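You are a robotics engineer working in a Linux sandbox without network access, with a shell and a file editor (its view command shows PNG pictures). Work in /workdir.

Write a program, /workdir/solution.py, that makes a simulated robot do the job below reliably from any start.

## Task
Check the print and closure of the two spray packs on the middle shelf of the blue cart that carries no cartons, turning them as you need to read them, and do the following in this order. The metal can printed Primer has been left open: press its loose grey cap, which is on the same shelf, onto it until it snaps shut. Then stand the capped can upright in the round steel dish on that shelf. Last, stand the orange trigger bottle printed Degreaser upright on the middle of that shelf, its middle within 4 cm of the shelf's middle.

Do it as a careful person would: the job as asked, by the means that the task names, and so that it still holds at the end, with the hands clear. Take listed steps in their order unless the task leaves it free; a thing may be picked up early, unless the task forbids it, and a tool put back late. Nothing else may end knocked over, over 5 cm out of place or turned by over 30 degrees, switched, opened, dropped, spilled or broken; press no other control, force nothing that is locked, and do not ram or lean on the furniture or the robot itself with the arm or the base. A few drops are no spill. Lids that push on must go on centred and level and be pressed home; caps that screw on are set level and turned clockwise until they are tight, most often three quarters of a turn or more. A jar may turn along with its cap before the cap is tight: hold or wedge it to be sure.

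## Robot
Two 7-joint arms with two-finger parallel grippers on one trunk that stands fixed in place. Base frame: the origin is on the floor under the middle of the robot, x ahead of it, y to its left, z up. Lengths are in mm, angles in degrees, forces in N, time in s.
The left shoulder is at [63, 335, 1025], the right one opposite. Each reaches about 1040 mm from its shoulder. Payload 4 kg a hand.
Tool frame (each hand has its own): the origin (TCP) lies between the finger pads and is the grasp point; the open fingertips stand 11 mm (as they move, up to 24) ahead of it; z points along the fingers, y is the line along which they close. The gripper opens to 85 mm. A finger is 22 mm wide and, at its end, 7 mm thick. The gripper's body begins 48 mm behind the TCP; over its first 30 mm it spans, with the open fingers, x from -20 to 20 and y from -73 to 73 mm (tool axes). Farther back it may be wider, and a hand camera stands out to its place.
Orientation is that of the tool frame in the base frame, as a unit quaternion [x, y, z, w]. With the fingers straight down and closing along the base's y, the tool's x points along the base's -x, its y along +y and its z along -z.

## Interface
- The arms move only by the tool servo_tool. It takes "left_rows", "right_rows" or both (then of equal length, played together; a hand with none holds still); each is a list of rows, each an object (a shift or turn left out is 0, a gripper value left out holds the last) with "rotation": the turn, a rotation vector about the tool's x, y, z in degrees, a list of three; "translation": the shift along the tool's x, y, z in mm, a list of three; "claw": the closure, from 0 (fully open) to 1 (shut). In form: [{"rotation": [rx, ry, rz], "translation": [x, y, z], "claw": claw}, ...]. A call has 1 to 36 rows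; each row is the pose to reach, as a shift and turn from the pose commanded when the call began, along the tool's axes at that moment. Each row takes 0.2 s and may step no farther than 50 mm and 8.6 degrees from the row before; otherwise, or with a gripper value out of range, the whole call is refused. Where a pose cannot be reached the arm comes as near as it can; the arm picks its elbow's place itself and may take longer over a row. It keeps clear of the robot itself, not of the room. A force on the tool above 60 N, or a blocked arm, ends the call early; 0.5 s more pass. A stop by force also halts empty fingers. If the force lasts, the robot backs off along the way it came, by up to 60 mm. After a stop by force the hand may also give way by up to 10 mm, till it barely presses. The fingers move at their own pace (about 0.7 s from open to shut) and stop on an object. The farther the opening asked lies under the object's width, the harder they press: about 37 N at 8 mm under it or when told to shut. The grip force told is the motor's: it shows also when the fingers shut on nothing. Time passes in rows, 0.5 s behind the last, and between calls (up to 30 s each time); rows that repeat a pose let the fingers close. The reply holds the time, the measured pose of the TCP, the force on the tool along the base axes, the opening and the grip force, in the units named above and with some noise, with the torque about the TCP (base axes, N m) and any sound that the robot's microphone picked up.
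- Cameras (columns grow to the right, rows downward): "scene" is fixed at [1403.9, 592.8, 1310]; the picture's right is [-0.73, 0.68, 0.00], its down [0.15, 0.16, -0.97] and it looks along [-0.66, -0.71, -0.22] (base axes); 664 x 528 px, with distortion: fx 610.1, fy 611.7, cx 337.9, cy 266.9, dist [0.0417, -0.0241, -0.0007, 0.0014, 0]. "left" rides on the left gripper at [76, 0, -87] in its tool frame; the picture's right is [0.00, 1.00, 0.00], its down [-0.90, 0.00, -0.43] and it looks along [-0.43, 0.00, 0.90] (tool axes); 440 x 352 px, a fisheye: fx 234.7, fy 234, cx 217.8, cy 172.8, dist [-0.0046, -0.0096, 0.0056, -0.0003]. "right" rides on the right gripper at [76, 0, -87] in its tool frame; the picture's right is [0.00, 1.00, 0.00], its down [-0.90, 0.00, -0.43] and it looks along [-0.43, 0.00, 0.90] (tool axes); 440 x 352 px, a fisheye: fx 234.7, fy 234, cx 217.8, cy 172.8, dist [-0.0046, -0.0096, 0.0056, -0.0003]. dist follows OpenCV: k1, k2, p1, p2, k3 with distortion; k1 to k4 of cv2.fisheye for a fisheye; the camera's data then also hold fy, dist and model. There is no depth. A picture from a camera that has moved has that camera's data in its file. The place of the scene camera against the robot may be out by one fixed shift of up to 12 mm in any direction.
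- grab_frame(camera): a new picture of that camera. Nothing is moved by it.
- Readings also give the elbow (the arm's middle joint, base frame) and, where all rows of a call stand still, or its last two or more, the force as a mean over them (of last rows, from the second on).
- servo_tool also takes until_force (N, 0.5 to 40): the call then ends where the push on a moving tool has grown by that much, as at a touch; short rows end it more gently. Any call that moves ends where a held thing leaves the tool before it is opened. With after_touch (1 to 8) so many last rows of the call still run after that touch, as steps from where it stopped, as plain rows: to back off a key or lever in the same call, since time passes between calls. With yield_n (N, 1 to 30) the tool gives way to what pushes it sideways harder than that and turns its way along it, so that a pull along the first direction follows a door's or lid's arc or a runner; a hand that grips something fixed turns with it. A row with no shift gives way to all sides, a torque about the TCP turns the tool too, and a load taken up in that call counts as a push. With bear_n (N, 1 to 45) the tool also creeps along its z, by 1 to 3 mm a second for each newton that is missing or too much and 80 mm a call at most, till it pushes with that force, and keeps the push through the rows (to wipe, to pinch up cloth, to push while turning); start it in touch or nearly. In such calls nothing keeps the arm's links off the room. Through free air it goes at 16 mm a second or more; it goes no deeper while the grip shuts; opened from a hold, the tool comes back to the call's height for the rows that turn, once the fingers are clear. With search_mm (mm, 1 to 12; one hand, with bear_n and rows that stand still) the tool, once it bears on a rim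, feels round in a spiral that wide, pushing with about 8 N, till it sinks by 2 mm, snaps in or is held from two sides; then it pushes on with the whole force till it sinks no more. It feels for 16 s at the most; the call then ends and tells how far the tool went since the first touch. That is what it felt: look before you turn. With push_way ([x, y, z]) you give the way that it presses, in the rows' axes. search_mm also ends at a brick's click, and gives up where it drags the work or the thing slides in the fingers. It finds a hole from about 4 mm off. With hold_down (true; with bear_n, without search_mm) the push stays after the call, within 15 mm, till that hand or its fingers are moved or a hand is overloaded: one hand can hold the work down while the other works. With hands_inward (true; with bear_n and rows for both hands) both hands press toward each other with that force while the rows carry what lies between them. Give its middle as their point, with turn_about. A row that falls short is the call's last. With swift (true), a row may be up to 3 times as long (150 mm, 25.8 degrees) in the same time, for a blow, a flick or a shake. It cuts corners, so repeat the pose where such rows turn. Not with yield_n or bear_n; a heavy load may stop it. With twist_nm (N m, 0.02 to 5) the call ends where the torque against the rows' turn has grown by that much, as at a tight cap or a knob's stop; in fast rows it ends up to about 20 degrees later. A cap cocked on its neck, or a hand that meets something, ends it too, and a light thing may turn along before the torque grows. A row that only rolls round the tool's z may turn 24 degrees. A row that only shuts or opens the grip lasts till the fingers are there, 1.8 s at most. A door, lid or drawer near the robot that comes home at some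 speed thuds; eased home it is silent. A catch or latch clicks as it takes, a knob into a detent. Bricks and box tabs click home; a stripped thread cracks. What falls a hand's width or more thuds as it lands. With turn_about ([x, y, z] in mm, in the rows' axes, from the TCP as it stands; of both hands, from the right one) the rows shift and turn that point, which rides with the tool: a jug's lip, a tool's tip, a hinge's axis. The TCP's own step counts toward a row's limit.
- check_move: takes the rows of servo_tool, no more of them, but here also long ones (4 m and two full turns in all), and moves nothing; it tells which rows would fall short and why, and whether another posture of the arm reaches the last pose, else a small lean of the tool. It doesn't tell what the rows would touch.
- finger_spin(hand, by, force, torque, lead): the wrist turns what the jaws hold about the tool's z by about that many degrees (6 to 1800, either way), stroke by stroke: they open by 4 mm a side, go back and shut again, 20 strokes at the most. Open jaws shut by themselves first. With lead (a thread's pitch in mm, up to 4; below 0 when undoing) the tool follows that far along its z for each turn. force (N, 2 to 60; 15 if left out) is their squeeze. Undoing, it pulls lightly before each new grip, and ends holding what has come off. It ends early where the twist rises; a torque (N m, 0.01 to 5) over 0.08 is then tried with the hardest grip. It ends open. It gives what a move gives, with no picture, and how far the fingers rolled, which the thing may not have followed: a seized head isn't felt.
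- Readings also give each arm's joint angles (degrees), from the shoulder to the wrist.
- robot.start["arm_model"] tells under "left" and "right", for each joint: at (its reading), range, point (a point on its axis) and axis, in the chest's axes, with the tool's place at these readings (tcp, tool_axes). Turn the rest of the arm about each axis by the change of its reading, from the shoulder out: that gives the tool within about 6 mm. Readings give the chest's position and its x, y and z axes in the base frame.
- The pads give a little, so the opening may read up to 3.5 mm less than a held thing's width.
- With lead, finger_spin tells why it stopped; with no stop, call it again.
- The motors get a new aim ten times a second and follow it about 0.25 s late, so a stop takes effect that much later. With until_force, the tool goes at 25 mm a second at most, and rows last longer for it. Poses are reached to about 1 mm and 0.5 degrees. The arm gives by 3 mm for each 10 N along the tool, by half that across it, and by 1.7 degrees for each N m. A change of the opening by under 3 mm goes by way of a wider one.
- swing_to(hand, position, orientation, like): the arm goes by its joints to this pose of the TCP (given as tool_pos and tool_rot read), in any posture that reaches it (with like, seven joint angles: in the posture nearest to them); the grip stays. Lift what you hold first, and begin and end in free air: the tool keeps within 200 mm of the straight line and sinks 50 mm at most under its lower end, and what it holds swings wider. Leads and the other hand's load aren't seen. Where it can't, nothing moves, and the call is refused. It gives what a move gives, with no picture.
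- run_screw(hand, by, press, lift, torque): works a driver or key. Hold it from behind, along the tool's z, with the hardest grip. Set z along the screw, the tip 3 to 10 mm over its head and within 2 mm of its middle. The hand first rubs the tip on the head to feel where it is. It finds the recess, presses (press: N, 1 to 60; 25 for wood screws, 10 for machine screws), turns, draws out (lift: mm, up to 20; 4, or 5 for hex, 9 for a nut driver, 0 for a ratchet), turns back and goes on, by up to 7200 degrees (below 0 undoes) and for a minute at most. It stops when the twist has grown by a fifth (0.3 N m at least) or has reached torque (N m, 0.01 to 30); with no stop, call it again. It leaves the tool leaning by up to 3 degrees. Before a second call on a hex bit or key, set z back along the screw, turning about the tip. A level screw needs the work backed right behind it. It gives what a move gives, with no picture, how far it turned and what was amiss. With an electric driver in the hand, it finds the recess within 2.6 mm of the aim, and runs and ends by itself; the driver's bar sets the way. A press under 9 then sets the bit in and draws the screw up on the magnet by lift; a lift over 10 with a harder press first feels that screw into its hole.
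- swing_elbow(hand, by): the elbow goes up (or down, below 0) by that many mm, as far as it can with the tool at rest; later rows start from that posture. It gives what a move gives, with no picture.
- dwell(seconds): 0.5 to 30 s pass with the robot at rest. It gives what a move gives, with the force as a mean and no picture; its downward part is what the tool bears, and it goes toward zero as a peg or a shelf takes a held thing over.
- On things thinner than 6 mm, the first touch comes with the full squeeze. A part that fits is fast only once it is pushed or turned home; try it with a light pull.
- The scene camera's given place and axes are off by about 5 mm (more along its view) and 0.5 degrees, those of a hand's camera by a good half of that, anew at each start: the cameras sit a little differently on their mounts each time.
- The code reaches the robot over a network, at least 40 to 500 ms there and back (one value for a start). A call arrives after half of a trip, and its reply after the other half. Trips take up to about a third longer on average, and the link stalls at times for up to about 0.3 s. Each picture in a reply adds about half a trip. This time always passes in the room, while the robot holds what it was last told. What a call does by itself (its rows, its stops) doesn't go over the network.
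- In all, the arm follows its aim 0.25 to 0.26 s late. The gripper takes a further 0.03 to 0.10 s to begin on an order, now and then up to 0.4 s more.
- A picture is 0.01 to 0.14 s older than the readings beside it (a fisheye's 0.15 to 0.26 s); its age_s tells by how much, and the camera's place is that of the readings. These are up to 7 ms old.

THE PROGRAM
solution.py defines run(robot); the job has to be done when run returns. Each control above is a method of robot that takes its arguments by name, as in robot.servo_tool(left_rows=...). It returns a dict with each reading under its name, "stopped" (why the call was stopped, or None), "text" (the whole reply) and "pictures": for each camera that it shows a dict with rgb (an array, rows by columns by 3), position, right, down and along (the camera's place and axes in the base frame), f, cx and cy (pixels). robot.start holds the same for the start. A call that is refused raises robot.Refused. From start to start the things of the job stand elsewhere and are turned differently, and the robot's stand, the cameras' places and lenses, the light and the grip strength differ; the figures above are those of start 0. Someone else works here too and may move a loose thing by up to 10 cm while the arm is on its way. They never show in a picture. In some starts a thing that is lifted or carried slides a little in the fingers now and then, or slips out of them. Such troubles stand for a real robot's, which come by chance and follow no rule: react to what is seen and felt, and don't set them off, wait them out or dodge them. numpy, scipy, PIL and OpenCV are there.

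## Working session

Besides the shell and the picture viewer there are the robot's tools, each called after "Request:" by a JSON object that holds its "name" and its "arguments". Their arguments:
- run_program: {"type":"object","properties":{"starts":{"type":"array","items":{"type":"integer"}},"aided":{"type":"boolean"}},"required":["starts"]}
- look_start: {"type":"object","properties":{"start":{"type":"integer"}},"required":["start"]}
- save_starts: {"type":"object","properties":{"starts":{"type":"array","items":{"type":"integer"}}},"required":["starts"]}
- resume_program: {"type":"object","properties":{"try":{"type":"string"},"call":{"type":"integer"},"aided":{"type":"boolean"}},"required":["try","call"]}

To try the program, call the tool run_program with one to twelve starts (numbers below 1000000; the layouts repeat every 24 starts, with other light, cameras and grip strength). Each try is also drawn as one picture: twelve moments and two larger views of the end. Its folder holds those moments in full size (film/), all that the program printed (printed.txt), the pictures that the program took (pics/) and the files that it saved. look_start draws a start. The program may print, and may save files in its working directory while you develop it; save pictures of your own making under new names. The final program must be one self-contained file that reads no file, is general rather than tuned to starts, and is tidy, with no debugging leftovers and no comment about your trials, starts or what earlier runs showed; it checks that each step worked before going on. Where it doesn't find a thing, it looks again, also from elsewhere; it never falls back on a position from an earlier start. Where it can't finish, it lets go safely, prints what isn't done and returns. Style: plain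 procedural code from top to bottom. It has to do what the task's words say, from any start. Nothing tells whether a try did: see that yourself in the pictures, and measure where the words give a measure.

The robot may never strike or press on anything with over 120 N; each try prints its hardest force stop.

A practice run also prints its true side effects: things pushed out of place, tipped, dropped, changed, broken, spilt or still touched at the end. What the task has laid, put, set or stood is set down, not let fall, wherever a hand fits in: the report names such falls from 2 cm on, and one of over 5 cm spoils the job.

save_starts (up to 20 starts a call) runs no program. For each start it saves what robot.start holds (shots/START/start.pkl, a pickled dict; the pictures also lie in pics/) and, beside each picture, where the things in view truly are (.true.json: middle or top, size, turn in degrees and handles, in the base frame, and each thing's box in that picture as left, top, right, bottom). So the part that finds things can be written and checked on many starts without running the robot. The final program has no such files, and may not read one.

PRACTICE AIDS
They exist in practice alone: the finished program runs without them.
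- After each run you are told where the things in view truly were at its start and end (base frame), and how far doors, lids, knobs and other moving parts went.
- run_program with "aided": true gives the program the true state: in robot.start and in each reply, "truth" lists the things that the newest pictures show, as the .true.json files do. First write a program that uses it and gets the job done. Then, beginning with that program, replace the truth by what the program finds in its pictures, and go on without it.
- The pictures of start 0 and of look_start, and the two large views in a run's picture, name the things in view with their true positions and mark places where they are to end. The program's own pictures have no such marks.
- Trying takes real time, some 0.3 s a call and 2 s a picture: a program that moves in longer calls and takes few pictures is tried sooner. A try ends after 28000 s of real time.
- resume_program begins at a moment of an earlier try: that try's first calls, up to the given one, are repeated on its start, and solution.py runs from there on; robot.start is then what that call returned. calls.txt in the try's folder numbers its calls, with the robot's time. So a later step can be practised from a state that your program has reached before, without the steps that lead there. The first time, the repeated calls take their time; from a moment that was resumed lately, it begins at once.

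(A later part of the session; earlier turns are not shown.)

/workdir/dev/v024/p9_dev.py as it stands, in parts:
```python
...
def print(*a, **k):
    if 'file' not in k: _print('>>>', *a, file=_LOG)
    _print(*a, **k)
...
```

Request:
{"name": "run_program", "arguments": {"starts": [312,313,314,315,316,317,318,319,320,321,322,323]}}

```text
start 312: the program ran to its end; ended at 209 s after 103 calls; force stops 0; side effects: none; picture: runs/030_start312/film.png
truly, at the start (base frame, mm): spray can middle [736.0, -17.0, 974.0], turned -90.0 degrees; dish top [764.0, -154.0, 899.0], turned -90.0 degrees; degreaser bottle middle [919.0, 108.0, 997.0], turned -90.0 degrees; left blue cart middle shelf top [884.0, -42.0, 885.0], turned -100.0 degrees
truly, at the end (base frame, mm): spray can middle [760.0, -154.0, 988.0], turned -91.0 degrees; dish top [764.0, -154.0, 899.0], turned -90.0 degrees; degreaser bottle middle [898.0, -32.0, 997.0], turned -133.0 degrees; left blue cart middle shelf top [884.0, -42.0, 885.0], turned -100.0 degrees; lid middle [760.0, -154.0, 1072.0], turned -87.0 degrees; steel parts dish middle [764.0, -154.0, 906.0], turned -90.0 degrees; degreaser bottle trigger middle [919.0, -10.0, 1065.0], turned to -0.0 degrees (shut 0.0, open 20.0); left blue cart middle [884.0, -42.0, 702.0], turned -100.0 degrees
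truly, parts that move: degreaser bottle trigger turns from 0 (shut) to 20 (open) degrees: -0 at the start, -0 to -0 on the way, -0 at the end
Next: press the cap onto the can
The can is printed PRIMER.
Next: stand the can in the dish
Next: stand the bottle on the middle of the shelf
The bottle is printed DEGREASER.
Done: the can is capped and stands in the dish, the bottle stands on the middle of the shelf.

start 313: the program ran to its end; ended at 193 s after 96 calls; force stops 0; side effects: none; picture: runs/030_start313/film.png
truly, at the start (base frame, mm): spray can middle [737.0, 1.0, 974.0], turned -90.0 degrees; dish top [765.0, -135.0, 899.0], turned -90.0 degrees; degreaser bottle middle [920.0, 127.0, 997.0], turned -90.0 degrees; left blue cart middle shelf top [885.0, -24.0, 885.0], turned -100.0 degrees
truly, at the end (base frame, mm): spray can middle [763.0, -136.0, 988.0], turned -91.0 degrees; dish top [765.0, -136.0, 899.0], turned -90.0 degrees; degreaser bottle middle [900.0, -14.0, 997.0], turned -134.0 degrees; left blue cart middle shelf top [885.0, -24.0, 885.0], turned -100.0 degrees; lid middle [763.0, -136.0, 1072.0], turned -87.0 degrees; steel parts dish middle [765.0, -136.0, 906.0], turned -90.0 degrees; degreaser bottle trigger middle [922.0, 8.0, 1065.0], turned to -0.0 degrees (shut 0.0, open 20.0); left blue cart middle [885.0, -24.0, 702.0], turned -100.0 degrees
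truly, parts that move: degreaser bottle trigger turns from 0 (shut) to 20 (open) degrees: -0 at the start, -0 to -0 on the way, -0 at the end
Next: press the cap onto the can
The can is printed PRIMER.
Next: stand the can in the dish
Next: stand the bottle on the middle of the shelf
The bottle is printed DEGREASER.
Done: the can is capped and stands in the dish, the bottle stands on the middle of the shelf.

start 314: the program ran to its end; ended at 213 s after 106 calls; force stops 0; side effects: none; picture: runs/030_start314/film.png
truly, at the start (base frame, mm): spray can middle [787.0, -89.0, 974.0], turned -90.0 degrees; dish top [815.0, -226.0, 899.0], turned -90.0 degrees; degreaser bottle middle [970.0, 36.0, 997.0], turned -90.0 degrees; left blue cart middle shelf top [935.0, -114.0, 885.0], turned -100.0 degrees
truly, at the end (base frame, mm): spray can middle [817.0, -227.0, 988.0], turned -91.0 degrees; dish top [815.0, -226.0, 899.0], turned -90.0 degrees; degreaser bottle middle [939.0, -97.0, 997.0], turned -121.0 degrees; left blue cart middle shelf top [935.0, -114.0, 885.0], turned -100.0 degrees; lid middle [817.0, -227.0, 1072.0], turned -89.0 degrees; steel parts dish middle [815.0, -226.0, 906.0], turned -90.0 degrees; degreaser bottle trigger middle [955.0, -71.0, 1065.0], turned to -0.0 degrees (shut 0.0, open 20.0); left blue cart middle [935.0, -114.0, 702.0], turned -100.0 degrees
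truly, parts that move: degreaser bottle trigger turns from 0 (shut) to 20 (open) degrees: -0 at the start, -0 to -0 on the way, -0 at the end
Next: press the cap onto the can
The can is printed PRIMER.
Next: stand the can in the dish
Next: stand the bottle on the middle of the shelf
The bottle is printed DEGREASER.
Done: the can is capped and stands in the dish, the bottle stands on the middle of the shelf.

start 315: the program ran to its end; ended at 193 s after 102 calls; force stops 0; side effects: none; picture: runs/030_start315/film.png
truly, at the start (base frame, mm): spray can middle [787.0, -200.0, 974.0], turned -90.0 degrees; dish top [815.0, -337.0, 899.0], turned -90.0 degrees; degreaser bottle middle [970.0, -75.0, 997.0], turned -90.0 degrees; left blue cart middle shelf top [935.0, -225.0, 885.0], turned -100.0 degrees
truly, at the end (base frame, mm): spray can middle [814.0, -338.0, 988.0], turned -97.0 degrees; dish top [815.0, -337.0, 899.0], turned -90.0 degrees; degreaser bottle middle [938.0, -222.0, 997.0], turned -126.0 degrees; left blue cart middle shelf top [935.0, -225.0, 885.0], turned -100.0 degrees; lid middle [814.0, -338.0, 1072.0], turned -91.0 degrees; steel parts dish middle [815.0, -337.0, 906.0], turned -90.0 degrees; degreaser bottle trigger middle [956.0, -197.0, 1065.0], turned to -0.0 degrees (shut 0.0, open 20.0); left blue cart middle [935.0, -225.0, 702.0], turned -100.0 degrees
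truly, parts that move: degreaser bottle trigger turns from 0 (shut) to 20 (open) degrees: -0 at the start, -0 to -0 on the way, -0 at the end
Next: press the cap onto the can
The can is printed PRIMER.
Next: stand the can in the dish
Next: stand the bottle on the middle of the shelf
The bottle is printed DEGREASER.
Done: the can is capped and stands in the dish, the bottle stands on the middle of the shelf.

start 316: the program ran to its end; ended at 229 s after 109 calls; force stops 0; side effects: none; picture: runs/030_start316/film.png
truly, at the start (base frame, mm): spray can middle [737.0, -184.0, 974.0], turned -90.0 degrees; dish top [765.0, -321.0, 899.0], turned -90.0 degrees; degreaser bottle middle [920.0, -59.0, 997.0], turned -90.0 degrees; lid middle [750.0, -67.0, 911.0], turned -90.0 degrees
truly, at the end (base frame, mm): spray can middle [766.0, -319.0, 988.0], turned -95.0 degrees; dish top [765.0, -321.0, 899.0], turned -90.0 degrees; degreaser bottle middle [893.0, -188.0, 997.0], turned -143.0 degrees; left blue cart middle shelf top [885.0, -209.0, 885.0], turned -100.0 degrees; lid middle [766.0, -319.0, 1072.0], turned -94.0 degrees; steel parts dish middle [765.0, -321.0, 906.0], turned -90.0 degrees; degreaser bottle trigger middle [917.0, -170.0, 1065.0], turned to -0.0 degrees (shut 0.0, open 20.0); left blue cart middle [885.0, -209.0, 702.0], turned -100.0 degrees
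truly, parts that move: degreaser bottle trigger turns from 0 (shut) to 20 (open) degrees: -0 at the start, -0 to -0 on the way, -0 at the end
Next: press the cap onto the can
The can is printed PRIMER.
Next: stand the can in the dish
Next: stand the bottle on the middle of the shelf
The bottle is printed DEGREASER.
Done: the can is capped and stands in the dish, the bottle stands on the middle of the shelf.

start 317: the program ran to its end; ended at 208 s after 110 calls; force stops 0; side effects: none; picture: runs/030_start317/film.png
truly, at the start (base frame, mm): spray can middle [822.0, -17.0, 974.0], turned -90.0 degrees; dish top [850.0, -153.0, 899.0], turned -90.0 degrees; degreaser bottle middle [1005.0, 109.0, 997.0], turned -90.0 degrees; left blue cart middle shelf top [970.0, -42.0, 885.0], turned -100.0 degrees
truly, at the end (base frame, mm): spray can middle [848.0, -154.0, 988.0], turned -109.0 degrees; dish top [850.0, -154.0, 899.0], turned -90.0 degrees; degreaser bottle middle [973.0, -21.0, 997.0], turned -110.0 degrees; left blue cart middle shelf top [970.0, -42.0, 885.0], turned -100.0 degrees; lid middle [848.0, -154.0, 1072.0], turned -105.0 degrees; steel parts dish middle [850.0, -154.0, 906.0], turned -90.0 degrees; degreaser bottle trigger middle [984.0, 8.0, 1065.0], turned to -0.0 degrees (shut 0.0, open 20.0); left blue cart middle [970.0, -42.0, 702.0], turned -100.0 degrees
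truly, parts that move: degreaser bottle trigger turns from 0 (shut) to 20 (open) degrees: -0 at the start, -0 to -0 on the way, -0 at the end
Next: press the cap onto the can
The can is printed PRIMER.
Next: stand the can in the dish
Next: stand the bottle on the middle of the shelf
The bottle is printed DEGREASER.
Done: the can is capped and stands in the dish, the bottle stands on the middle of the shelf.

start 318: the program ran to its end; ended at 187 s after 98 calls; force stops 0; side effects: none; picture: runs/030_start318/film.png
truly, at the start (base frame, mm): spray can middle [787.0, 49.0, 974.0], turned -90.0 degrees; dish top [815.0, -88.0, 899.0], turned -90.0 degrees; degreaser bottle middle [970.0, 174.0, 997.0], turned -90.0 degrees; left blue cart middle shelf top [935.0, 24.0, 885.0], turned -100.0 degrees
truly, at the end (base frame, mm): spray can middle [814.0, -86.0, 988.0], turned -96.0 degrees; dish top [815.0, -88.0, 899.0], turned -90.0 degrees; degreaser bottle middle [939.0, 47.0, 997.0], turned -108.0 degrees; left blue cart middle shelf top [935.0, 24.0, 885.0], turned -100.0 degrees; lid middle [814.0, -86.0, 1072.0], turned -91.0 degrees; steel parts dish middle [815.0, -88.0, 906.0], turned -90.0 degrees; degreaser bottle trigger middle [948.0, 76.0, 1065.0], turned to -0.0 degrees (shut 0.0, open 20.0); left blue cart middle [935.0, 24.0, 702.0], turned -100.0 degrees
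truly, parts that move: degreaser bottle trigger turns from 0 (shut) to 20 (open) degrees: -0 at the start, -0 to -0 on the way, -0 at the end
Next: press the cap onto the can
The can is printed PRIMER.
Next: stand the can in the dish
Next: stand the bottle on the middle of the shelf
The bottle is printed DEGREASER.
Done: the can is capped and stands in the dish, the bottle stands on the middle of the shelf.

start 319: the program ran to its end; ended at 208 s after 105 calls; force stops 0; side effects: none; picture: runs/030_start319/film.png
truly, at the start (base frame, mm): spray can middle [666.0, -17.0, 974.0], turned -90.0 degrees; dish top [694.0, -154.0, 899.0], turned -90.0 degrees; degreaser bottle middle [849.0, 108.0, 997.0], turned -90.0 degrees; left blue cart middle shelf top [814.0, -42.0, 885.0], turned -100.0 degrees; lid middle [679.0, 100.0, 911.0], turned -90.0 degrees
truly, at the end (base frame, mm): spray can middle [696.0, -154.0, 988.0], turned -90.0 degrees; dish top [694.0, -154.0, 899.0], turned -90.0 degrees; degreaser bottle middle [818.0, -37.0, 997.0], turned -126.0 degrees; left blue cart middle shelf top [814.0, -42.0, 885.0], turned -100.0 degrees; lid middle [696.0, -154.0, 1072.0], turned -85.0 degrees; steel parts dish middle [694.0, -154.0, 906.0], turned -90.0 degrees; degreaser bottle trigger middle [836.0, -12.0, 1065.0], turned to -0.0 degrees (shut 0.0, open 20.0); left blue cart middle [814.0, -42.0, 702.0], turned -100.0 degrees
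truly, parts that move: degreaser bottle trigger turns from 0 (shut) to 20 (open) degrees: -0 at the start, -0 to -0 on the way, -0 at the end
Next: press the cap onto the can
The can is printed PRIMER.
Next: stand the can in the dish
Next: stand the bottle on the middle of the shelf
The bottle is printed DEGREASER.
Done: the can is capped and stands in the dish, the bottle stands on the middle of the shelf.

start 320: the program ran to its end; ended at 205 s after 101 calls; force stops 0; side effects: none; picture: runs/030_start320/film.png
truly, at the start (base frame, mm): spray can middle [687.0, -79.0, 974.0], turned -90.0 degrees; dish top [715.0, -216.0, 899.0], turned -90.0 degrees; degreaser bottle middle [870.0, 46.0, 997.0], turned -90.0 degrees; left blue cart middle shelf top [835.0, -104.0, 885.0], turned -100.0 degrees; lid middle [700.0, 38.0, 911.0], turned -90.0 degrees
truly, at the end (base frame, mm): spray can middle [714.0, -215.0, 988.0], turned -89.0 degrees; dish top [715.0, -216.0, 899.0], turned -90.0 degrees; degreaser bottle middle [844.0, -86.0, 997.0], turned -144.0 degrees; left blue cart middle shelf top [835.0, -104.0, 885.0], turned -100.0 degrees; lid middle [714.0, -215.0, 1072.0], turned -86.0 degrees; steel parts dish middle [715.0, -216.0, 906.0], turned -90.0 degrees; degreaser bottle trigger middle [869.0, -67.0, 1065.0], turned to -0.0 degrees (shut 0.0, open 20.0); left blue cart middle [835.0, -104.0, 702.0], turned -100.0 degrees
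truly, parts that move: degreaser bottle trigger turns from 0 (shut) to 20 (open) degrees: -0 at the start, -0 to -0 on the way, -0 at the end
Next: press the cap onto the can
The can is printed PRIMER.
Next: stand the can in the dish
Next: stand the bottle on the middle of the shelf
The bottle is printed DEGREASER.
Done: the can is capped and stands in the dish, the bottle stands on the middle of the shelf.

start 321: the program ran to its end; ended at 233 s after 109 calls; force stops 0; side effects: none; picture: runs/030_start321/film.png
truly, at the start (base frame, mm): spray can middle [677.0, 33.0, 974.0], turned -90.0 degrees; dish top [705.0, -104.0, 899.0], turned -90.0 degrees; degreaser bottle middle [860.0, 158.0, 997.0], turned -90.0 degrees; left blue cart middle shelf top [825.0, 8.0, 885.0], turned -100.0 degrees
truly, at the end (base frame, mm): spray can middle [705.0, -103.0, 988.0], turned -95.0 degrees; dish top [705.0, -104.0, 899.0], turned -90.0 degrees; degreaser bottle middle [827.0, 15.0, 997.0], turned -125.0 degrees; left blue cart middle shelf top [825.0, 8.0, 885.0], turned -100.0 degrees; lid middle [705.0, -103.0, 1072.0], turned -101.0 degrees; steel parts dish middle [705.0, -104.0, 906.0], turned -90.0 degrees; degreaser bottle trigger middle [844.0, 40.0, 1065.0], turned to -0.0 degrees (shut 0.0, open 20.0); left blue cart middle [825.0, 8.0, 702.0], turned -100.0 degrees
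truly, parts that move: degreaser bottle trigger turns from 0 (shut) to 20 (open) degrees: -0 at the start, -0 to -0 on the way, -0 at the end
Next: press the cap onto the can
The can is printed PRIMER.
Next: stand the can in the dish
Next: stand the bottle on the middle of the shelf
The bottle is printed DEGREASER.
Done: the can is capped and stands in the dish, the bottle stands on the middle of the shelf.

start 322: the program ran to its end; ended at 235 s after 102 calls; force stops 0; side effects: none; picture: runs/030_start322/film.png
truly, at the start (base frame, mm): spray can middle [787.0, -181.0, 974.0], turned -90.0 degrees; dish top [815.0, -318.0, 899.0], turned -90.0 degrees; degreaser bottle middle [970.0, -56.0, 997.0], turned -90.0 degrees; left blue cart middle shelf top [935.0, -206.0, 885.0], turned -100.0 degrees
truly, at the end (base frame, mm): spray can middle [816.0, -318.0, 988.0], turned -90.0 degrees; dish top [815.0, -318.0, 899.0], turned -90.0 degrees; degreaser bottle middle [938.0, -203.0, 997.0], turned -126.0 degrees; left blue cart middle shelf top [935.0, -206.0, 885.0], turned -100.0 degrees; lid middle [816.0, -318.0, 1072.0], turned -88.0 degrees; steel parts dish middle [815.0, -318.0, 906.0], turned -90.0 degrees; degreaser bottle trigger middle [956.0, -178.0, 1065.0], turned to -0.0 degrees (shut 0.0, open 20.0); left blue cart middle [935.0, -206.0, 702.0], turned -100.0 degrees
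truly, parts that move: degreaser bottle trigger turns from 0 (shut) to 20 (open) degrees: -0 at the start, -0 to -0 on the way, -0 at the end
Next: press the cap onto the can
The can is printed PRIMER.
Next: stand the can in the dish
Next: stand the bottle on the middle of the shelf
The bottle is printed DEGREASER.
Done: the can is capped and stands in the dish, the bottle stands on the middle of the shelf.

start 323: the program ran to its end; ended at 226 s after 105 calls; force stops 0; side effects: none; picture: runs/030_start323/film.png
truly, at the start (base frame, mm): spray can middle [787.0, -42.0, 974.0], turned -90.0 degrees; dish top [815.0, -179.0, 899.0], turned -90.0 degrees; degreaser bottle middle [970.0, 83.0, 997.0], turned -90.0 degrees; left blue cart middle shelf top [935.0, -67.0, 885.0], turned -100.0 degrees
truly, at the end (base frame, mm): spray can middle [815.0, -178.0, 988.0], turned -103.0 degrees; dish top [815.0, -179.0, 899.0], turned -90.0 degrees; degreaser bottle middle [940.0, -42.0, 997.0], turned -109.0 degrees; left blue cart middle shelf top [935.0, -67.0, 885.0], turned -100.0 degrees; lid middle [815.0, -178.0, 1072.0], turned -101.0 degrees; steel parts dish middle [815.0, -179.0, 906.0], turned -90.0 degrees; degreaser bottle trigger middle [950.0, -13.0, 1065.0], turned to -0.0 degrees (shut 0.0, open 20.0); left blue cart middle [935.0, -67.0, 702.0], turned -100.0 degrees
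truly, parts that move: degreaser bottle trigger turns from 0 (shut) to 20 (open) degrees: -0 at the start, -0 to -0 on the way, -0 at the end
Next: press the cap onto the can
The can is printed PRIMER.
Next: stand the can in the dish
Next: stand the bottle on the middle of the shelf
The bottle is printed DEGREASER.
Done: the can is capped and stands in the dish, the bottle stands on the middle of the shelf.
```

```bash
cd /workdir; python3 - <<'EOF'
import numpy as np
b={312:(898,-32,884,-42),313:(900,-14,885,-24),314:(939,-97,935,-114),315:(938,-222,935,-225),316:(893,-188,885,-209),317:(973,-21,970,-42),318:(939,47,935,24),319:(818,-37,814,-42),320:(844,-86,835,-104),321:(827,15,825,8),322:(938,-203,935,-206),323:(940,-42,935,-67)}
print({k:round(float(np.hypot(v[0]-v[2],v[1]-v[3])),1) for k,v in b.items()})
EOF
head -5 runs/030_start317/calls.txt | cut -c1-200; for r in runs/030_*; do echo -n "$(grep -c -i 'left the tool' $r/calls.txt) "; done; md5sum solution.py
```

```text
{312: 17.2, 313: 18.0, 314: 17.5, 315: 4.2, 316: 22.5, 317: 21.2, 318: 23.3, 319: 6.4, 320: 20.1, 321: 7.3, 322: 4.2, 323: 25.5}
1 0.1 s grab_frame
2 0.4 s grab_frame
3 1.1 s grab_frame
4 13.5 s swing_to
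5 18.2 s swing_to
0 0 0 0 0 0 0 0 0 0 0 0 85c86de6fe877353e4bee80b25d1c6a3  solution.py
```

View /workdir/runs/030_start317/film.png

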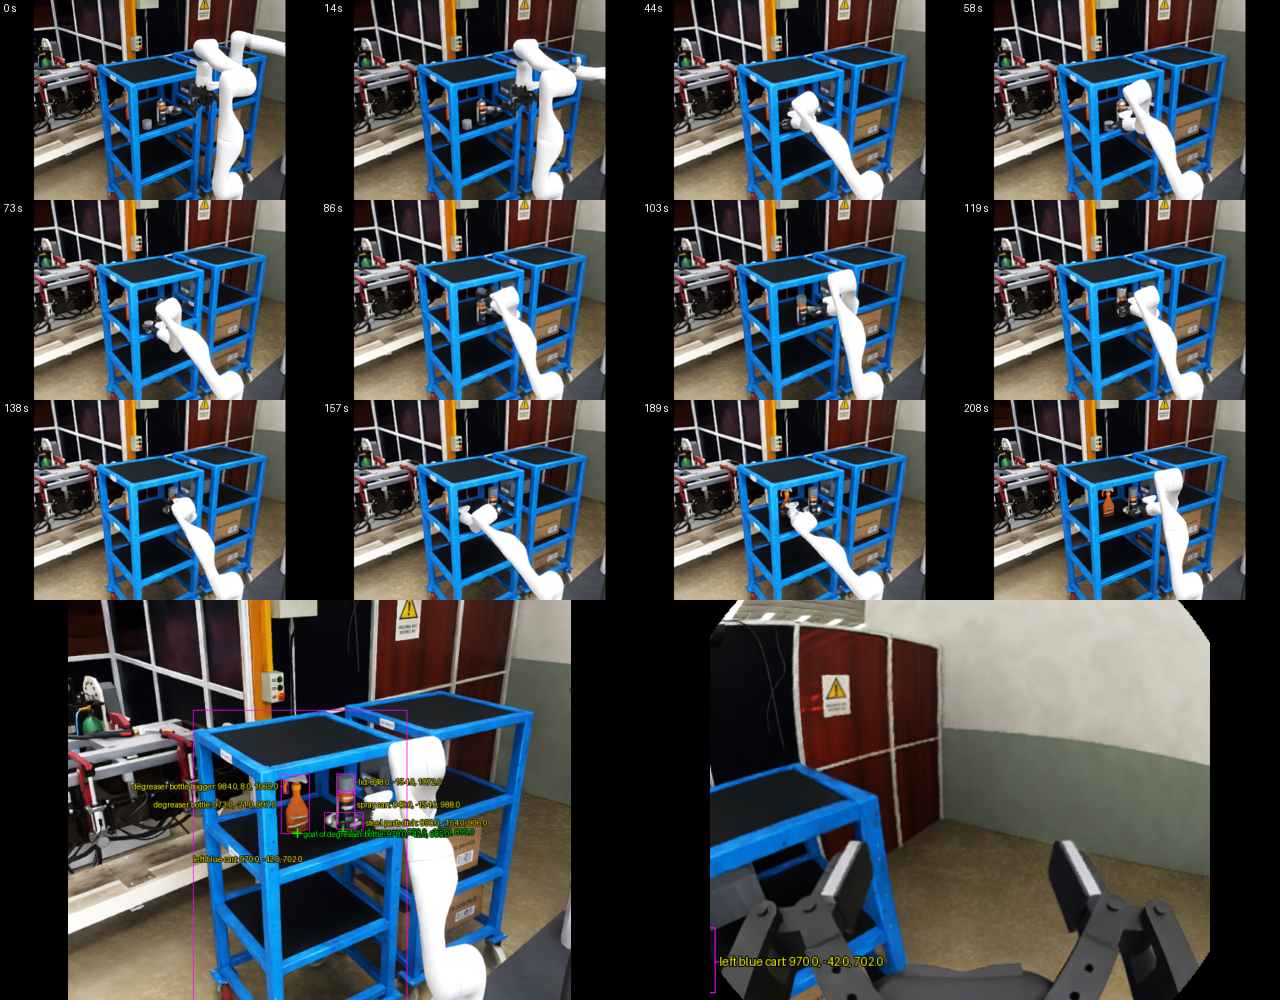

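Request:
{"name": "run_program", "arguments": {"starts": [324,325,326,327,328,329,330,331,332,333,334,335]}}

```text
start 324: the program ran to its end; ended at 218 s after 99 calls; force stops 0; side effects: none; picture: runs/031_start324/film.png
truly, at the start (base frame, mm): spray can middle [787.0, -160.0, 974.0], turned -90.0 degrees; dish top [815.0, -296.0, 899.0], turned -90.0 degrees; degreaser bottle middle [970.0, -34.0, 997.0], turned -90.0 degrees; left blue cart middle shelf top [935.0, -185.0, 885.0], turned -100.0 degrees
truly, at the end (base frame, mm): spray can middle [815.0, -295.0, 988.0], turned -90.0 degrees; dish top [815.0, -296.0, 899.0], turned -90.0 degrees; degreaser bottle middle [936.0, -179.0, 997.0], turned -125.0 degrees; left blue cart middle shelf top [935.0, -185.0, 885.0], turned -100.0 degrees; lid middle [815.0, -295.0, 1072.0], turned -89.0 degrees; steel parts dish middle [815.0, -296.0, 906.0], turned -90.0 degrees; degreaser bottle trigger middle [954.0, -154.0, 1065.0], turned to -0.0 degrees (shut 0.0, open 20.0); left blue cart middle [935.0, -185.0, 702.0], turned -100.0 degrees
truly, parts that move: degreaser bottle trigger turns from 0 (shut) to 20 (open) degrees: -0 at the start, -0 to -0 on the way, -0 at the end
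Next: press the cap onto the can
The can is printed PRIMER.
Next: stand the can in the dish
Next: stand the bottle on the middle of the shelf
The bottle is printed DEGREASER.
Done: the can is capped and stands in the dish, the bottle stands on the middle of the shelf.

start 325: the program ran to its end; ended at 203 s after 99 calls; force stops 0; side effects: none; picture: runs/031_start325/film.png
truly, at the start (base frame, mm): spray can middle [687.0, -133.0, 974.0], turned -90.0 degrees; dish top [715.0, -270.0, 899.0], turned -90.0 degrees; degreaser bottle middle [870.0, -8.0, 997.0], turned -90.0 degrees; left blue cart middle shelf top [835.0, -158.0, 885.0], turned -100.0 degrees
truly, at the end (base frame, mm): spray can middle [716.0, -269.0, 988.0], turned -96.0 degrees; dish top [715.0, -270.0, 899.0], turned -90.0 degrees; degreaser bottle middle [843.0, -140.0, 997.0], turned -144.0 degrees; left blue cart middle shelf top [835.0, -158.0, 885.0], turned -100.0 degrees; lid middle [716.0, -269.0, 1072.0], turned -95.0 degrees; steel parts dish middle [715.0, -270.0, 906.0], turned -90.0 degrees; degreaser bottle trigger middle [868.0, -122.0, 1065.0], turned to -0.0 degrees (shut 0.0, open 20.0); left blue cart middle [835.0, -158.0, 702.0], turned -100.0 degrees
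truly, parts that move: degreaser bottle trigger turns from 0 (shut) to 20 (open) degrees: -0 at the start, -0 to -0 on the way, -0 at the end
Next: press the cap onto the can
The can is printed PRIMER.
Next: stand the can in the dish
Next: stand the bottle on the middle of the shelf
The bottle is printed DEGREASER.
Done: the can is capped and stands in the dish, the bottle stands on the middle of the shelf.

start 326: the program ran to its end; ended at 224 s after 106 calls; force stops 0; side effects: none; picture: runs/031_start326/film.png
truly, at the start (base frame, mm): spray can middle [811.0, -67.0, 974.0], turned -90.0 degrees; dish top [839.0, -204.0, 899.0], turned -90.0 degrees; degreaser bottle middle [994.0, 58.0, 997.0], turned -90.0 degrees; left blue cart middle shelf top [959.0, -92.0, 885.0], turned -100.0 degrees
truly, at the end (base frame, mm): spray can middle [839.0, -205.0, 988.0], turned -115.0 degrees; dish top [839.0, -204.0, 899.0], turned -90.0 degrees; degreaser bottle middle [963.0, -71.0, 997.0], turned -110.0 degrees; left blue cart middle shelf top [959.0, -92.0, 885.0], turned -100.0 degrees; lid middle [839.0, -205.0, 1072.0], turned -113.0 degrees; steel parts dish middle [839.0, -204.0, 906.0], turned -90.0 degrees; degreaser bottle trigger middle [974.0, -42.0, 1065.0], turned to -0.0 degrees (shut 0.0, open 20.0); left blue cart middle [959.0, -92.0, 702.0], turned -100.0 degrees
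truly, parts that move: degreaser bottle trigger turns from 0 (shut) to 20 (open) degrees: -0 at the start, -0 to -0 on the way, -0 at the end
Next: press the cap onto the can
The can is printed PRIMER.
Next: stand the can in the dish
Next: stand the bottle on the middle of the shelf
The bottle is printed DEGREASER.
Done: the can is capped and stands in the dish, the bottle stands on the middle of the shelf.

start 327: the program ran to its end; ended at 250 s after 112 calls; force stops 0; side effects: none; picture: runs/031_start327/film.png
truly, at the start (base frame, mm): spray can middle [787.0, 109.0, 974.0], turned -90.0 degrees; dish top [815.0, -28.0, 899.0], turned -90.0 degrees; degreaser bottle middle [970.0, 234.0, 997.0], turned -90.0 degrees; left blue cart middle shelf top [935.0, 84.0, 885.0], turned -100.0 degrees
truly, at the end (base frame, mm): spray can middle [816.0, -28.0, 988.0], turned -91.0 degrees; dish top [815.0, -28.0, 899.0], turned -90.0 degrees; degreaser bottle middle [942.0, 101.0, 997.0], turned -126.0 degrees; left blue cart middle shelf top [935.0, 84.0, 885.0], turned -100.0 degrees; lid middle [816.0, -28.0, 1072.0], turned -94.0 degrees; steel parts dish middle [815.0, -28.0, 906.0], turned -90.0 degrees; degreaser bottle trigger middle [960.0, 126.0, 1065.0], turned to -0.0 degrees (shut 0.0, open 20.0); left blue cart middle [935.0, 84.0, 702.0], turned -100.0 degrees
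truly, parts that move: degreaser bottle trigger turns from 0 (shut) to 20 (open) degrees: -0 at the start, -0 to -0 on the way, -0 at the end
Next: press the cap onto the can
The can is printed PRIMER.
Trouble: a move ended early: stopped in row 9 (left hand): the held thing left the tool; the commanded pose is now the measured one
Next: press the cap onto the can
Next: stand the can in the dish
Next: stand the bottle on the middle of the shelf
The bottle is printed DEGREASER.
Done: the can is capped and stands in the dish, the bottle stands on the middle of the shelf.

start 328: the program ran to its end; ended at 204 s after 104 calls; force stops 0; side effects: none; picture: runs/031_start328/film.png
truly, at the start (base frame, mm): spray can middle [777.0, 33.0, 974.0], turned -90.0 degrees; dish top [805.0, -104.0, 899.0], turned -90.0 degrees; degreaser bottle middle [960.0, 158.0, 997.0], turned -90.0 degrees; left blue cart middle shelf top [925.0, 8.0, 885.0], turned -100.0 degrees
truly, at the end (base frame, mm): spray can middle [803.0, -104.0, 988.0], turned -96.0 degrees; dish top [805.0, -104.0, 899.0], turned -90.0 degrees; degreaser bottle middle [927.0, 34.0, 997.0], turned -109.0 degrees; left blue cart middle shelf top [925.0, 8.0, 885.0], turned -100.0 degrees; lid middle [803.0, -104.0, 1072.0], turned -96.0 degrees; steel parts dish middle [805.0, -104.0, 906.0], turned -90.0 degrees; degreaser bottle trigger middle [937.0, 63.0, 1065.0], turned to -0.0 degrees (shut 0.0, open 20.0); left blue cart middle [925.0, 8.0, 702.0], turned -100.0 degrees
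truly, parts that move: degreaser bottle trigger turns from 0 (shut) to 20 (open) degrees: -0 at the start, -0 to -0 on the way, -0 at the end
Next: press the cap onto the can
The can is printed PRIMER.
Next: stand the can in the dish
Next: stand the bottle on the middle of the shelf
The bottle is printed DEGREASER.
Done: the can is capped and stands in the dish, the bottle stands on the middle of the shelf.

start 329: the program ran to its end; ended at 246 s after 117 calls; force stops 0; side effects: none; picture: runs/031_start329/film.png
truly, at the start (base frame, mm): spray can middle [787.0, 133.0, 974.0], turned -90.0 degrees; dish top [815.0, -4.0, 899.0], turned -90.0 degrees; degreaser bottle middle [970.0, 258.0, 997.0], turned -90.0 degrees; left blue cart middle shelf top [935.0, 108.0, 885.0], turned -100.0 degrees
truly, at the end (base frame, mm): spray can middle [813.0, -3.0, 988.0], turned -94.0 degrees; dish top [815.0, -4.0, 899.0], turned -90.0 degrees; degreaser bottle middle [934.0, 128.0, 997.0], turned -113.0 degrees; left blue cart middle shelf top [935.0, 108.0, 885.0], turned -100.0 degrees; lid middle [813.0, -3.0, 1072.0], turned -89.0 degrees; steel parts dish middle [815.0, -4.0, 906.0], turned -90.0 degrees; degreaser bottle trigger middle [946.0, 157.0, 1065.0], turned to -0.0 degrees (shut 0.0, open 20.0); left blue cart middle [935.0, 108.0, 702.0], turned -100.0 degrees
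truly, parts that move: degreaser bottle trigger turns from 0 (shut) to 20 (open) degrees: -0 at the start, -0 to -0 on the way, -0 at the end
Next: press the cap onto the can
The can is printed PRIMER.
Next: stand the can in the dish
Trouble: the can has slid too far through the fingers
Next: stand the can in the dish
Next: stand the bottle on the middle of the shelf
The bottle is printed DEGREASER.
Done: the can is capped and stands in the dish, the bottle stands on the middle of the shelf.

start 330: the program ran to its end; ended at 207 s after 101 calls; force stops 0; side effects: none; picture: runs/031_start330/film.png
truly, at the start (base frame, mm): spray can middle [636.0, 83.0, 974.0], turned -90.0 degrees; dish top [664.0, -54.0, 899.0], turned -90.0 degrees; degreaser bottle middle [819.0, 208.0, 997.0], turned -90.0 degrees; left blue cart middle shelf top [784.0, 58.0, 885.0], turned -100.0 degrees; lid middle [649.0, 200.0, 911.0], turned -90.0 degrees; steel parts dish middle [664.0, -54.0, 906.0], turned -90.0 degrees
truly, at the end (base frame, mm): spray can middle [666.0, -53.0, 988.0], turned -96.0 degrees; dish top [664.0, -54.0, 899.0], turned -90.0 degrees; degreaser bottle middle [787.0, 69.0, 997.0], turned -126.0 degrees; left blue cart middle shelf top [784.0, 58.0, 885.0], turned -100.0 degrees; lid middle [666.0, -53.0, 1072.0], turned -102.0 degrees; steel parts dish middle [664.0, -54.0, 906.0], turned -90.0 degrees; degreaser bottle trigger middle [805.0, 93.0, 1065.0], turned to -0.0 degrees (shut 0.0, open 20.0); left blue cart middle [784.0, 58.0, 702.0], turned -100.0 degrees
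truly, parts that move: degreaser bottle trigger turns from 0 (shut) to 20 (open) degrees: -0 at the start, -0 to -0 on the way, -0 at the end
Next: press the cap onto the can
The can is printed PRIMER.
Next: stand the can in the dish
Next: stand the bottle on the middle of the shelf
The bottle is printed DEGREASER.
Done: the can is capped and stands in the dish, the bottle stands on the middle of the shelf.

start 331: the program ran to its end; ended at 206 s after 102 calls; force stops 0; side effects: none; picture: runs/031_start331/film.png
truly, at the start (base frame, mm): spray can middle [787.0, -99.0, 974.0], turned -90.0 degrees; dish top [815.0, -236.0, 899.0], turned -90.0 degrees; degreaser bottle middle [970.0, 26.0, 997.0], turned -90.0 degrees; left blue cart middle shelf top [935.0, -124.0, 885.0], turned -100.0 degrees
truly, at the end (base frame, mm): spray can middle [816.0, -235.0, 988.0], turned -89.0 degrees; dish top [815.0, -236.0, 899.0], turned -90.0 degrees; degreaser bottle middle [935.0, -105.0, 997.0], turned -121.0 degrees; left blue cart middle shelf top [935.0, -124.0, 885.0], turned -100.0 degrees; lid middle [816.0, -235.0, 1072.0], turned -89.0 degrees; steel parts dish middle [815.0, -236.0, 906.0], turned -90.0 degrees; degreaser bottle trigger middle [951.0, -78.0, 1065.0], turned to -0.0 degrees (shut 0.0, open 20.0); left blue cart middle [935.0, -124.0, 702.0], turned -100.0 degrees
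truly, parts that move: degreaser bottle trigger turns from 0 (shut) to 20 (open) degrees: -0 at the start, -0 to -0 on the way, -0 at the end
Next: press the cap onto the can
The can is printed PRIMER.
Next: stand the can in the dish
Next: stand the bottle on the middle of the shelf
The bottle is printed DEGREASER.
Done: the can is capped and stands in the dish, the bottle stands on the middle of the shelf.

start 332: the program ran to its end; ended at 190 s after 98 calls; force stops 0; side effects: none; picture: runs/031_start332/film.png
truly, at the start (base frame, mm): spray can middle [710.0, -17.0, 974.0], turned -90.0 degrees; dish top [738.0, -154.0, 899.0], turned -90.0 degrees; degreaser bottle middle [893.0, 108.0, 997.0], turned -90.0 degrees; left blue cart middle shelf top [858.0, -42.0, 885.0], turned -100.0 degrees
truly, at the end (base frame, mm): spray can middle [737.0, -152.0, 988.0], turned -98.0 degrees; dish top [738.0, -154.0, 899.0], turned -90.0 degrees; degreaser bottle middle [861.0, -21.0, 997.0], turned -133.0 degrees; left blue cart middle shelf top [858.0, -42.0, 885.0], turned -100.0 degrees; lid middle [737.0, -152.0, 1072.0], turned -94.0 degrees; steel parts dish middle [738.0, -154.0, 906.0], turned -90.0 degrees; degreaser bottle trigger middle [882.0, 1.0, 1065.0], turned to -0.0 degrees (shut 0.0, open 20.0); left blue cart middle [858.0, -42.0, 702.0], turned -100.0 degrees
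truly, parts that move: degreaser bottle trigger turns from 0 (shut) to 20 (open) degrees: -0 at the start, -0 to -0 on the way, -0 at the end
Next: press the cap onto the can
The can is printed PRIMER.
Next: stand the can in the dish
Next: stand the bottle on the middle of the shelf
The bottle is printed DEGREASER.
Done: the can is capped and stands in the dish, the bottle stands on the middle of the shelf.

start 333: the program ran to its end; ended at 242 s after 100 calls; force stops 0; side effects: none; picture: runs/031_start333/film.png
truly, at the start (base frame, mm): spray can middle [787.0, 126.0, 974.0], turned -90.0 degrees; dish top [815.0, -11.0, 899.0], turned -90.0 degrees; degreaser bottle middle [970.0, 251.0, 997.0], turned -90.0 degrees; left blue cart middle shelf top [935.0, 101.0, 885.0], turned -100.0 degrees
truly, at the end (base frame, mm): spray can middle [813.0, -10.0, 988.0], turned -91.0 degrees; dish top [815.0, -11.0, 899.0], turned -90.0 degrees; degreaser bottle middle [940.0, 118.0, 997.0], turned -137.0 degrees; left blue cart middle shelf top [935.0, 101.0, 885.0], turned -100.0 degrees; lid middle [813.0, -10.0, 1072.0], turned -86.0 degrees; steel parts dish middle [815.0, -11.0, 906.0], turned -90.0 degrees; degreaser bottle trigger middle [963.0, 139.0, 1065.0], turned to -0.0 degrees (shut 0.0, open 20.0); left blue cart middle [935.0, 101.0, 702.0], turned -100.0 degrees
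truly, parts that move: degreaser bottle trigger turns from 0 (shut) to 20 (open) degrees: -0 at the start, -0 to -0 on the way, -0 at the end
Next: press the cap onto the can
The can is printed PRIMER.
Next: stand the can in the dish
Next: stand the bottle on the middle of the shelf
The bottle is printed DEGREASER.
Done: the can is capped and stands in the dish, the bottle stands on the middle of the shelf.

start 334: the program ran to its end; ended at 218 s after 111 calls; force stops 0; side effects: none; picture: runs/031_start334/film.png
truly, at the start (base frame, mm): spray can middle [787.0, -96.0, 974.0], turned -90.0 degrees; dish top [815.0, -233.0, 899.0], turned -90.0 degrees; degreaser bottle middle [970.0, 29.0, 997.0], turned -90.0 degrees; left blue cart middle shelf top [935.0, -121.0, 885.0], turned -100.0 degrees
truly, at the end (base frame, mm): spray can middle [815.0, -232.0, 988.0], turned -90.0 degrees; dish top [815.0, -233.0, 899.0], turned -90.0 degrees; degreaser bottle middle [940.0, -105.0, 997.0], turned -120.0 degrees; left blue cart middle shelf top [935.0, -121.0, 885.0], turned -100.0 degrees; lid middle [815.0, -232.0, 1072.0], turned -90.0 degrees; steel parts dish middle [815.0, -233.0, 906.0], turned -90.0 degrees; degreaser bottle trigger middle [955.0, -78.0, 1065.0], turned to -0.0 degrees (shut 0.0, open 20.0); left blue cart middle [935.0, -121.0, 702.0], turned -100.0 degrees
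truly, parts that move: degreaser bottle trigger turns from 0 (shut) to 20 (open) degrees: -0 at the start, -0 to -0 on the way, -0 at the end
Next: press the cap onto the can
The can is printed PRIMER.
Next: stand the can in the dish
Next: stand the bottle on the middle of the shelf
The bottle is printed DEGREASER.
Done: the can is capped and stands in the dish, the bottle stands on the middle of the shelf.

start 335: the program ran to its end; ended at 205 s after 100 calls; force stops 0; side effects: none; picture: runs/031_start335/film.png
truly, at the start (base frame, mm): spray can middle [775.0, -17.0, 974.0], turned -90.0 degrees; dish top [803.0, -154.0, 899.0], turned -90.0 degrees; degreaser bottle middle [958.0, 108.0, 997.0], turned -90.0 degrees; left blue cart middle shelf top [923.0, -42.0, 885.0], turned -100.0 degrees
truly, at the end (base frame, mm): spray can middle [803.0, -154.0, 988.0], turned -96.0 degrees; dish top [803.0, -154.0, 899.0], turned -90.0 degrees; degreaser bottle middle [928.0, -23.0, 997.0], turned -109.0 degrees; left blue cart middle shelf top [923.0, -42.0, 885.0], turned -100.0 degrees; lid middle [803.0, -154.0, 1072.0], turned -96.0 degrees; steel parts dish middle [803.0, -154.0, 906.0], turned -90.0 degrees; degreaser bottle trigger middle [938.0, 6.0, 1065.0], turned to -0.0 degrees (shut 0.0, open 20.0); left blue cart middle [923.0, -42.0, 702.0], turned -100.0 degrees
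truly, parts that move: degreaser bottle trigger turns from 0 (shut) to 20 (open) degrees: -0 at the start, -0 to -0 on the way, -0 at the end
Next: press the cap onto the can
The can is printed PRIMER.
Next: stand the can in the dish
Next: stand the bottle on the middle of the shelf
The bottle is printed DEGREASER.
Done: the can is capped and stands in the dish, the bottle stands on the middle of the shelf.
```

```bash
cd /workdir; python3 - <<'EOF'
import numpy as np, cv2
b={324:(936,-179,935,-185),325:(843,-140,835,-158),326:(963,-71,959,-92),327:(942,101,935,84),328:(927,34,925,8),329:(934,128,935,108),330:(787,69,784,58),331:(935,-105,935,-124),332:(861,-21,858,-42),333:(940,118,935,101),334:(940,-105,935,-121),335:(928,-23,923,-42)}
print({k:round(float(np.hypot(v[0]-v[2],v[1]-v[3])),1) for k,v in b.items()})
ims=[cv2.imread(f'runs/031_start{s}/film.png') for s in (327,329)]
cv2.imwrite('pics/v.png',cv2.resize(np.hstack(ims),None,fx=0.75,fy=0.75,interpolation=cv2.INTER_AREA))
EOF
md5sum solution.py runs/030_start312/solution.py runs/031_start335/solution.py; grep -n "#" solution.py | cut -c1-130; tail -22 solution.py
```

```text
{324: 6.1, 325: 19.7, 326: 21.4, 327: 18.4, 328: 26.1, 329: 20.0, 330: 11.4, 331: 19.0, 332: 21.2, 333: 17.7, 334: 16.8, 335: 19.6}
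85c86de6fe877353e4bee80b25d1c6a3  solution.py
85c86de6fe877353e4bee80b25d1c6a3  runs/030_start312/solution.py
85c86de6fe877353e4bee80b25d1c6a3  runs/031_start335/solution.py
21:# The TCP's height on the thing, the most that a slide may make of it, how far the thing's axis lies ahead of
22:# the TCP, the hand's pitch, the least width between the fingers and the carrying height.
30:# The least outline match that counts as seen, from afar and with the fingers in the way.
38:# ---------------------------------------------------------------- pictures
129:# ---------------------------------------------------------------- outlines of the things
264:# ---------------------------------------------------------------- the carts
335:# ---------------------------------------------------------------- the print
336:# The word on each pack, the height of its letters, and the half length and half width of the pack.
377:# ---------------------------------------------------------------- room and reach
378:# A spot is (x, y, z, yaw, pitch) of the TCP, with the camera up and the fingers closing sideways.
380:BODIES = {  # upright cylinders: offset along the thing, radius, bottom, top
478:# ---------------------------------------------------------------- moving
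592:# ---------------------------------------------------------------- planning
677:# ---------------------------------------------------------------- looking
799:# ---------------------------------------------------------------- picking up and putting down
976:# ---------------------------------------------------------------- the job
1032:    # The hand tilts back to keep its camera under the top shelf while the cap clears the nozzle.
    job = SimpleNamespace(robot=robot, readings=dict(robot.start), shifts={}, carts=[], things={}, hand=None, aim=None,
                          at_cart=False, grip=None, held=None, hold=None, origin=None, capped=False, snapped=False,
                          attempt=None, failed=[], unread=list(PRINTS))
    for _ in range(20):
        try:
            if not job.at_cart:
                face_the_cart(job)
            survey(job)
            steps = steps_left(job)
            if not steps:
                for name in job.unread:
                    print(f"The print on the {name} could not be read; it was told by its shape and colour.")
                print("Done: the can is capped and stands in the dish, the bottle stands on the middle of the shelf.")
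                return
            words, step = steps[0]
            print("Next:", words)
            step(job)
        except (Trouble, robot.Refused) as trouble:
            print("Trouble:", trouble)
            job.failed.append(job.attempt)
            recover(job)
    print("Not done:", "; ".join(words for words, _ in steps_left(job)) or "the last check of the shelf")
```

View /workdir/pics/v.png

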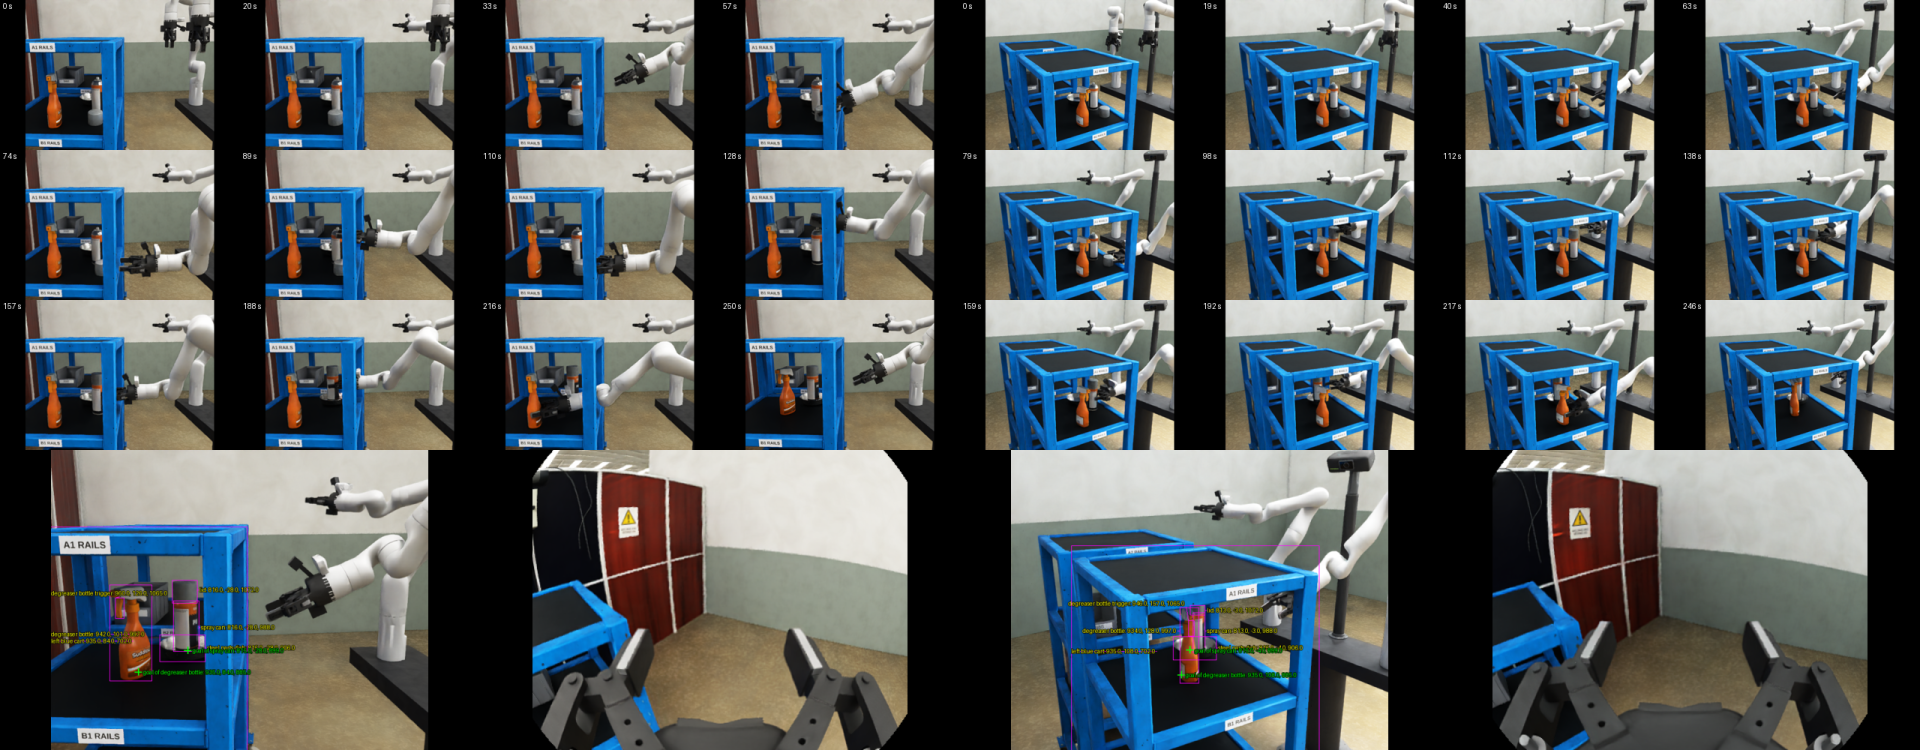

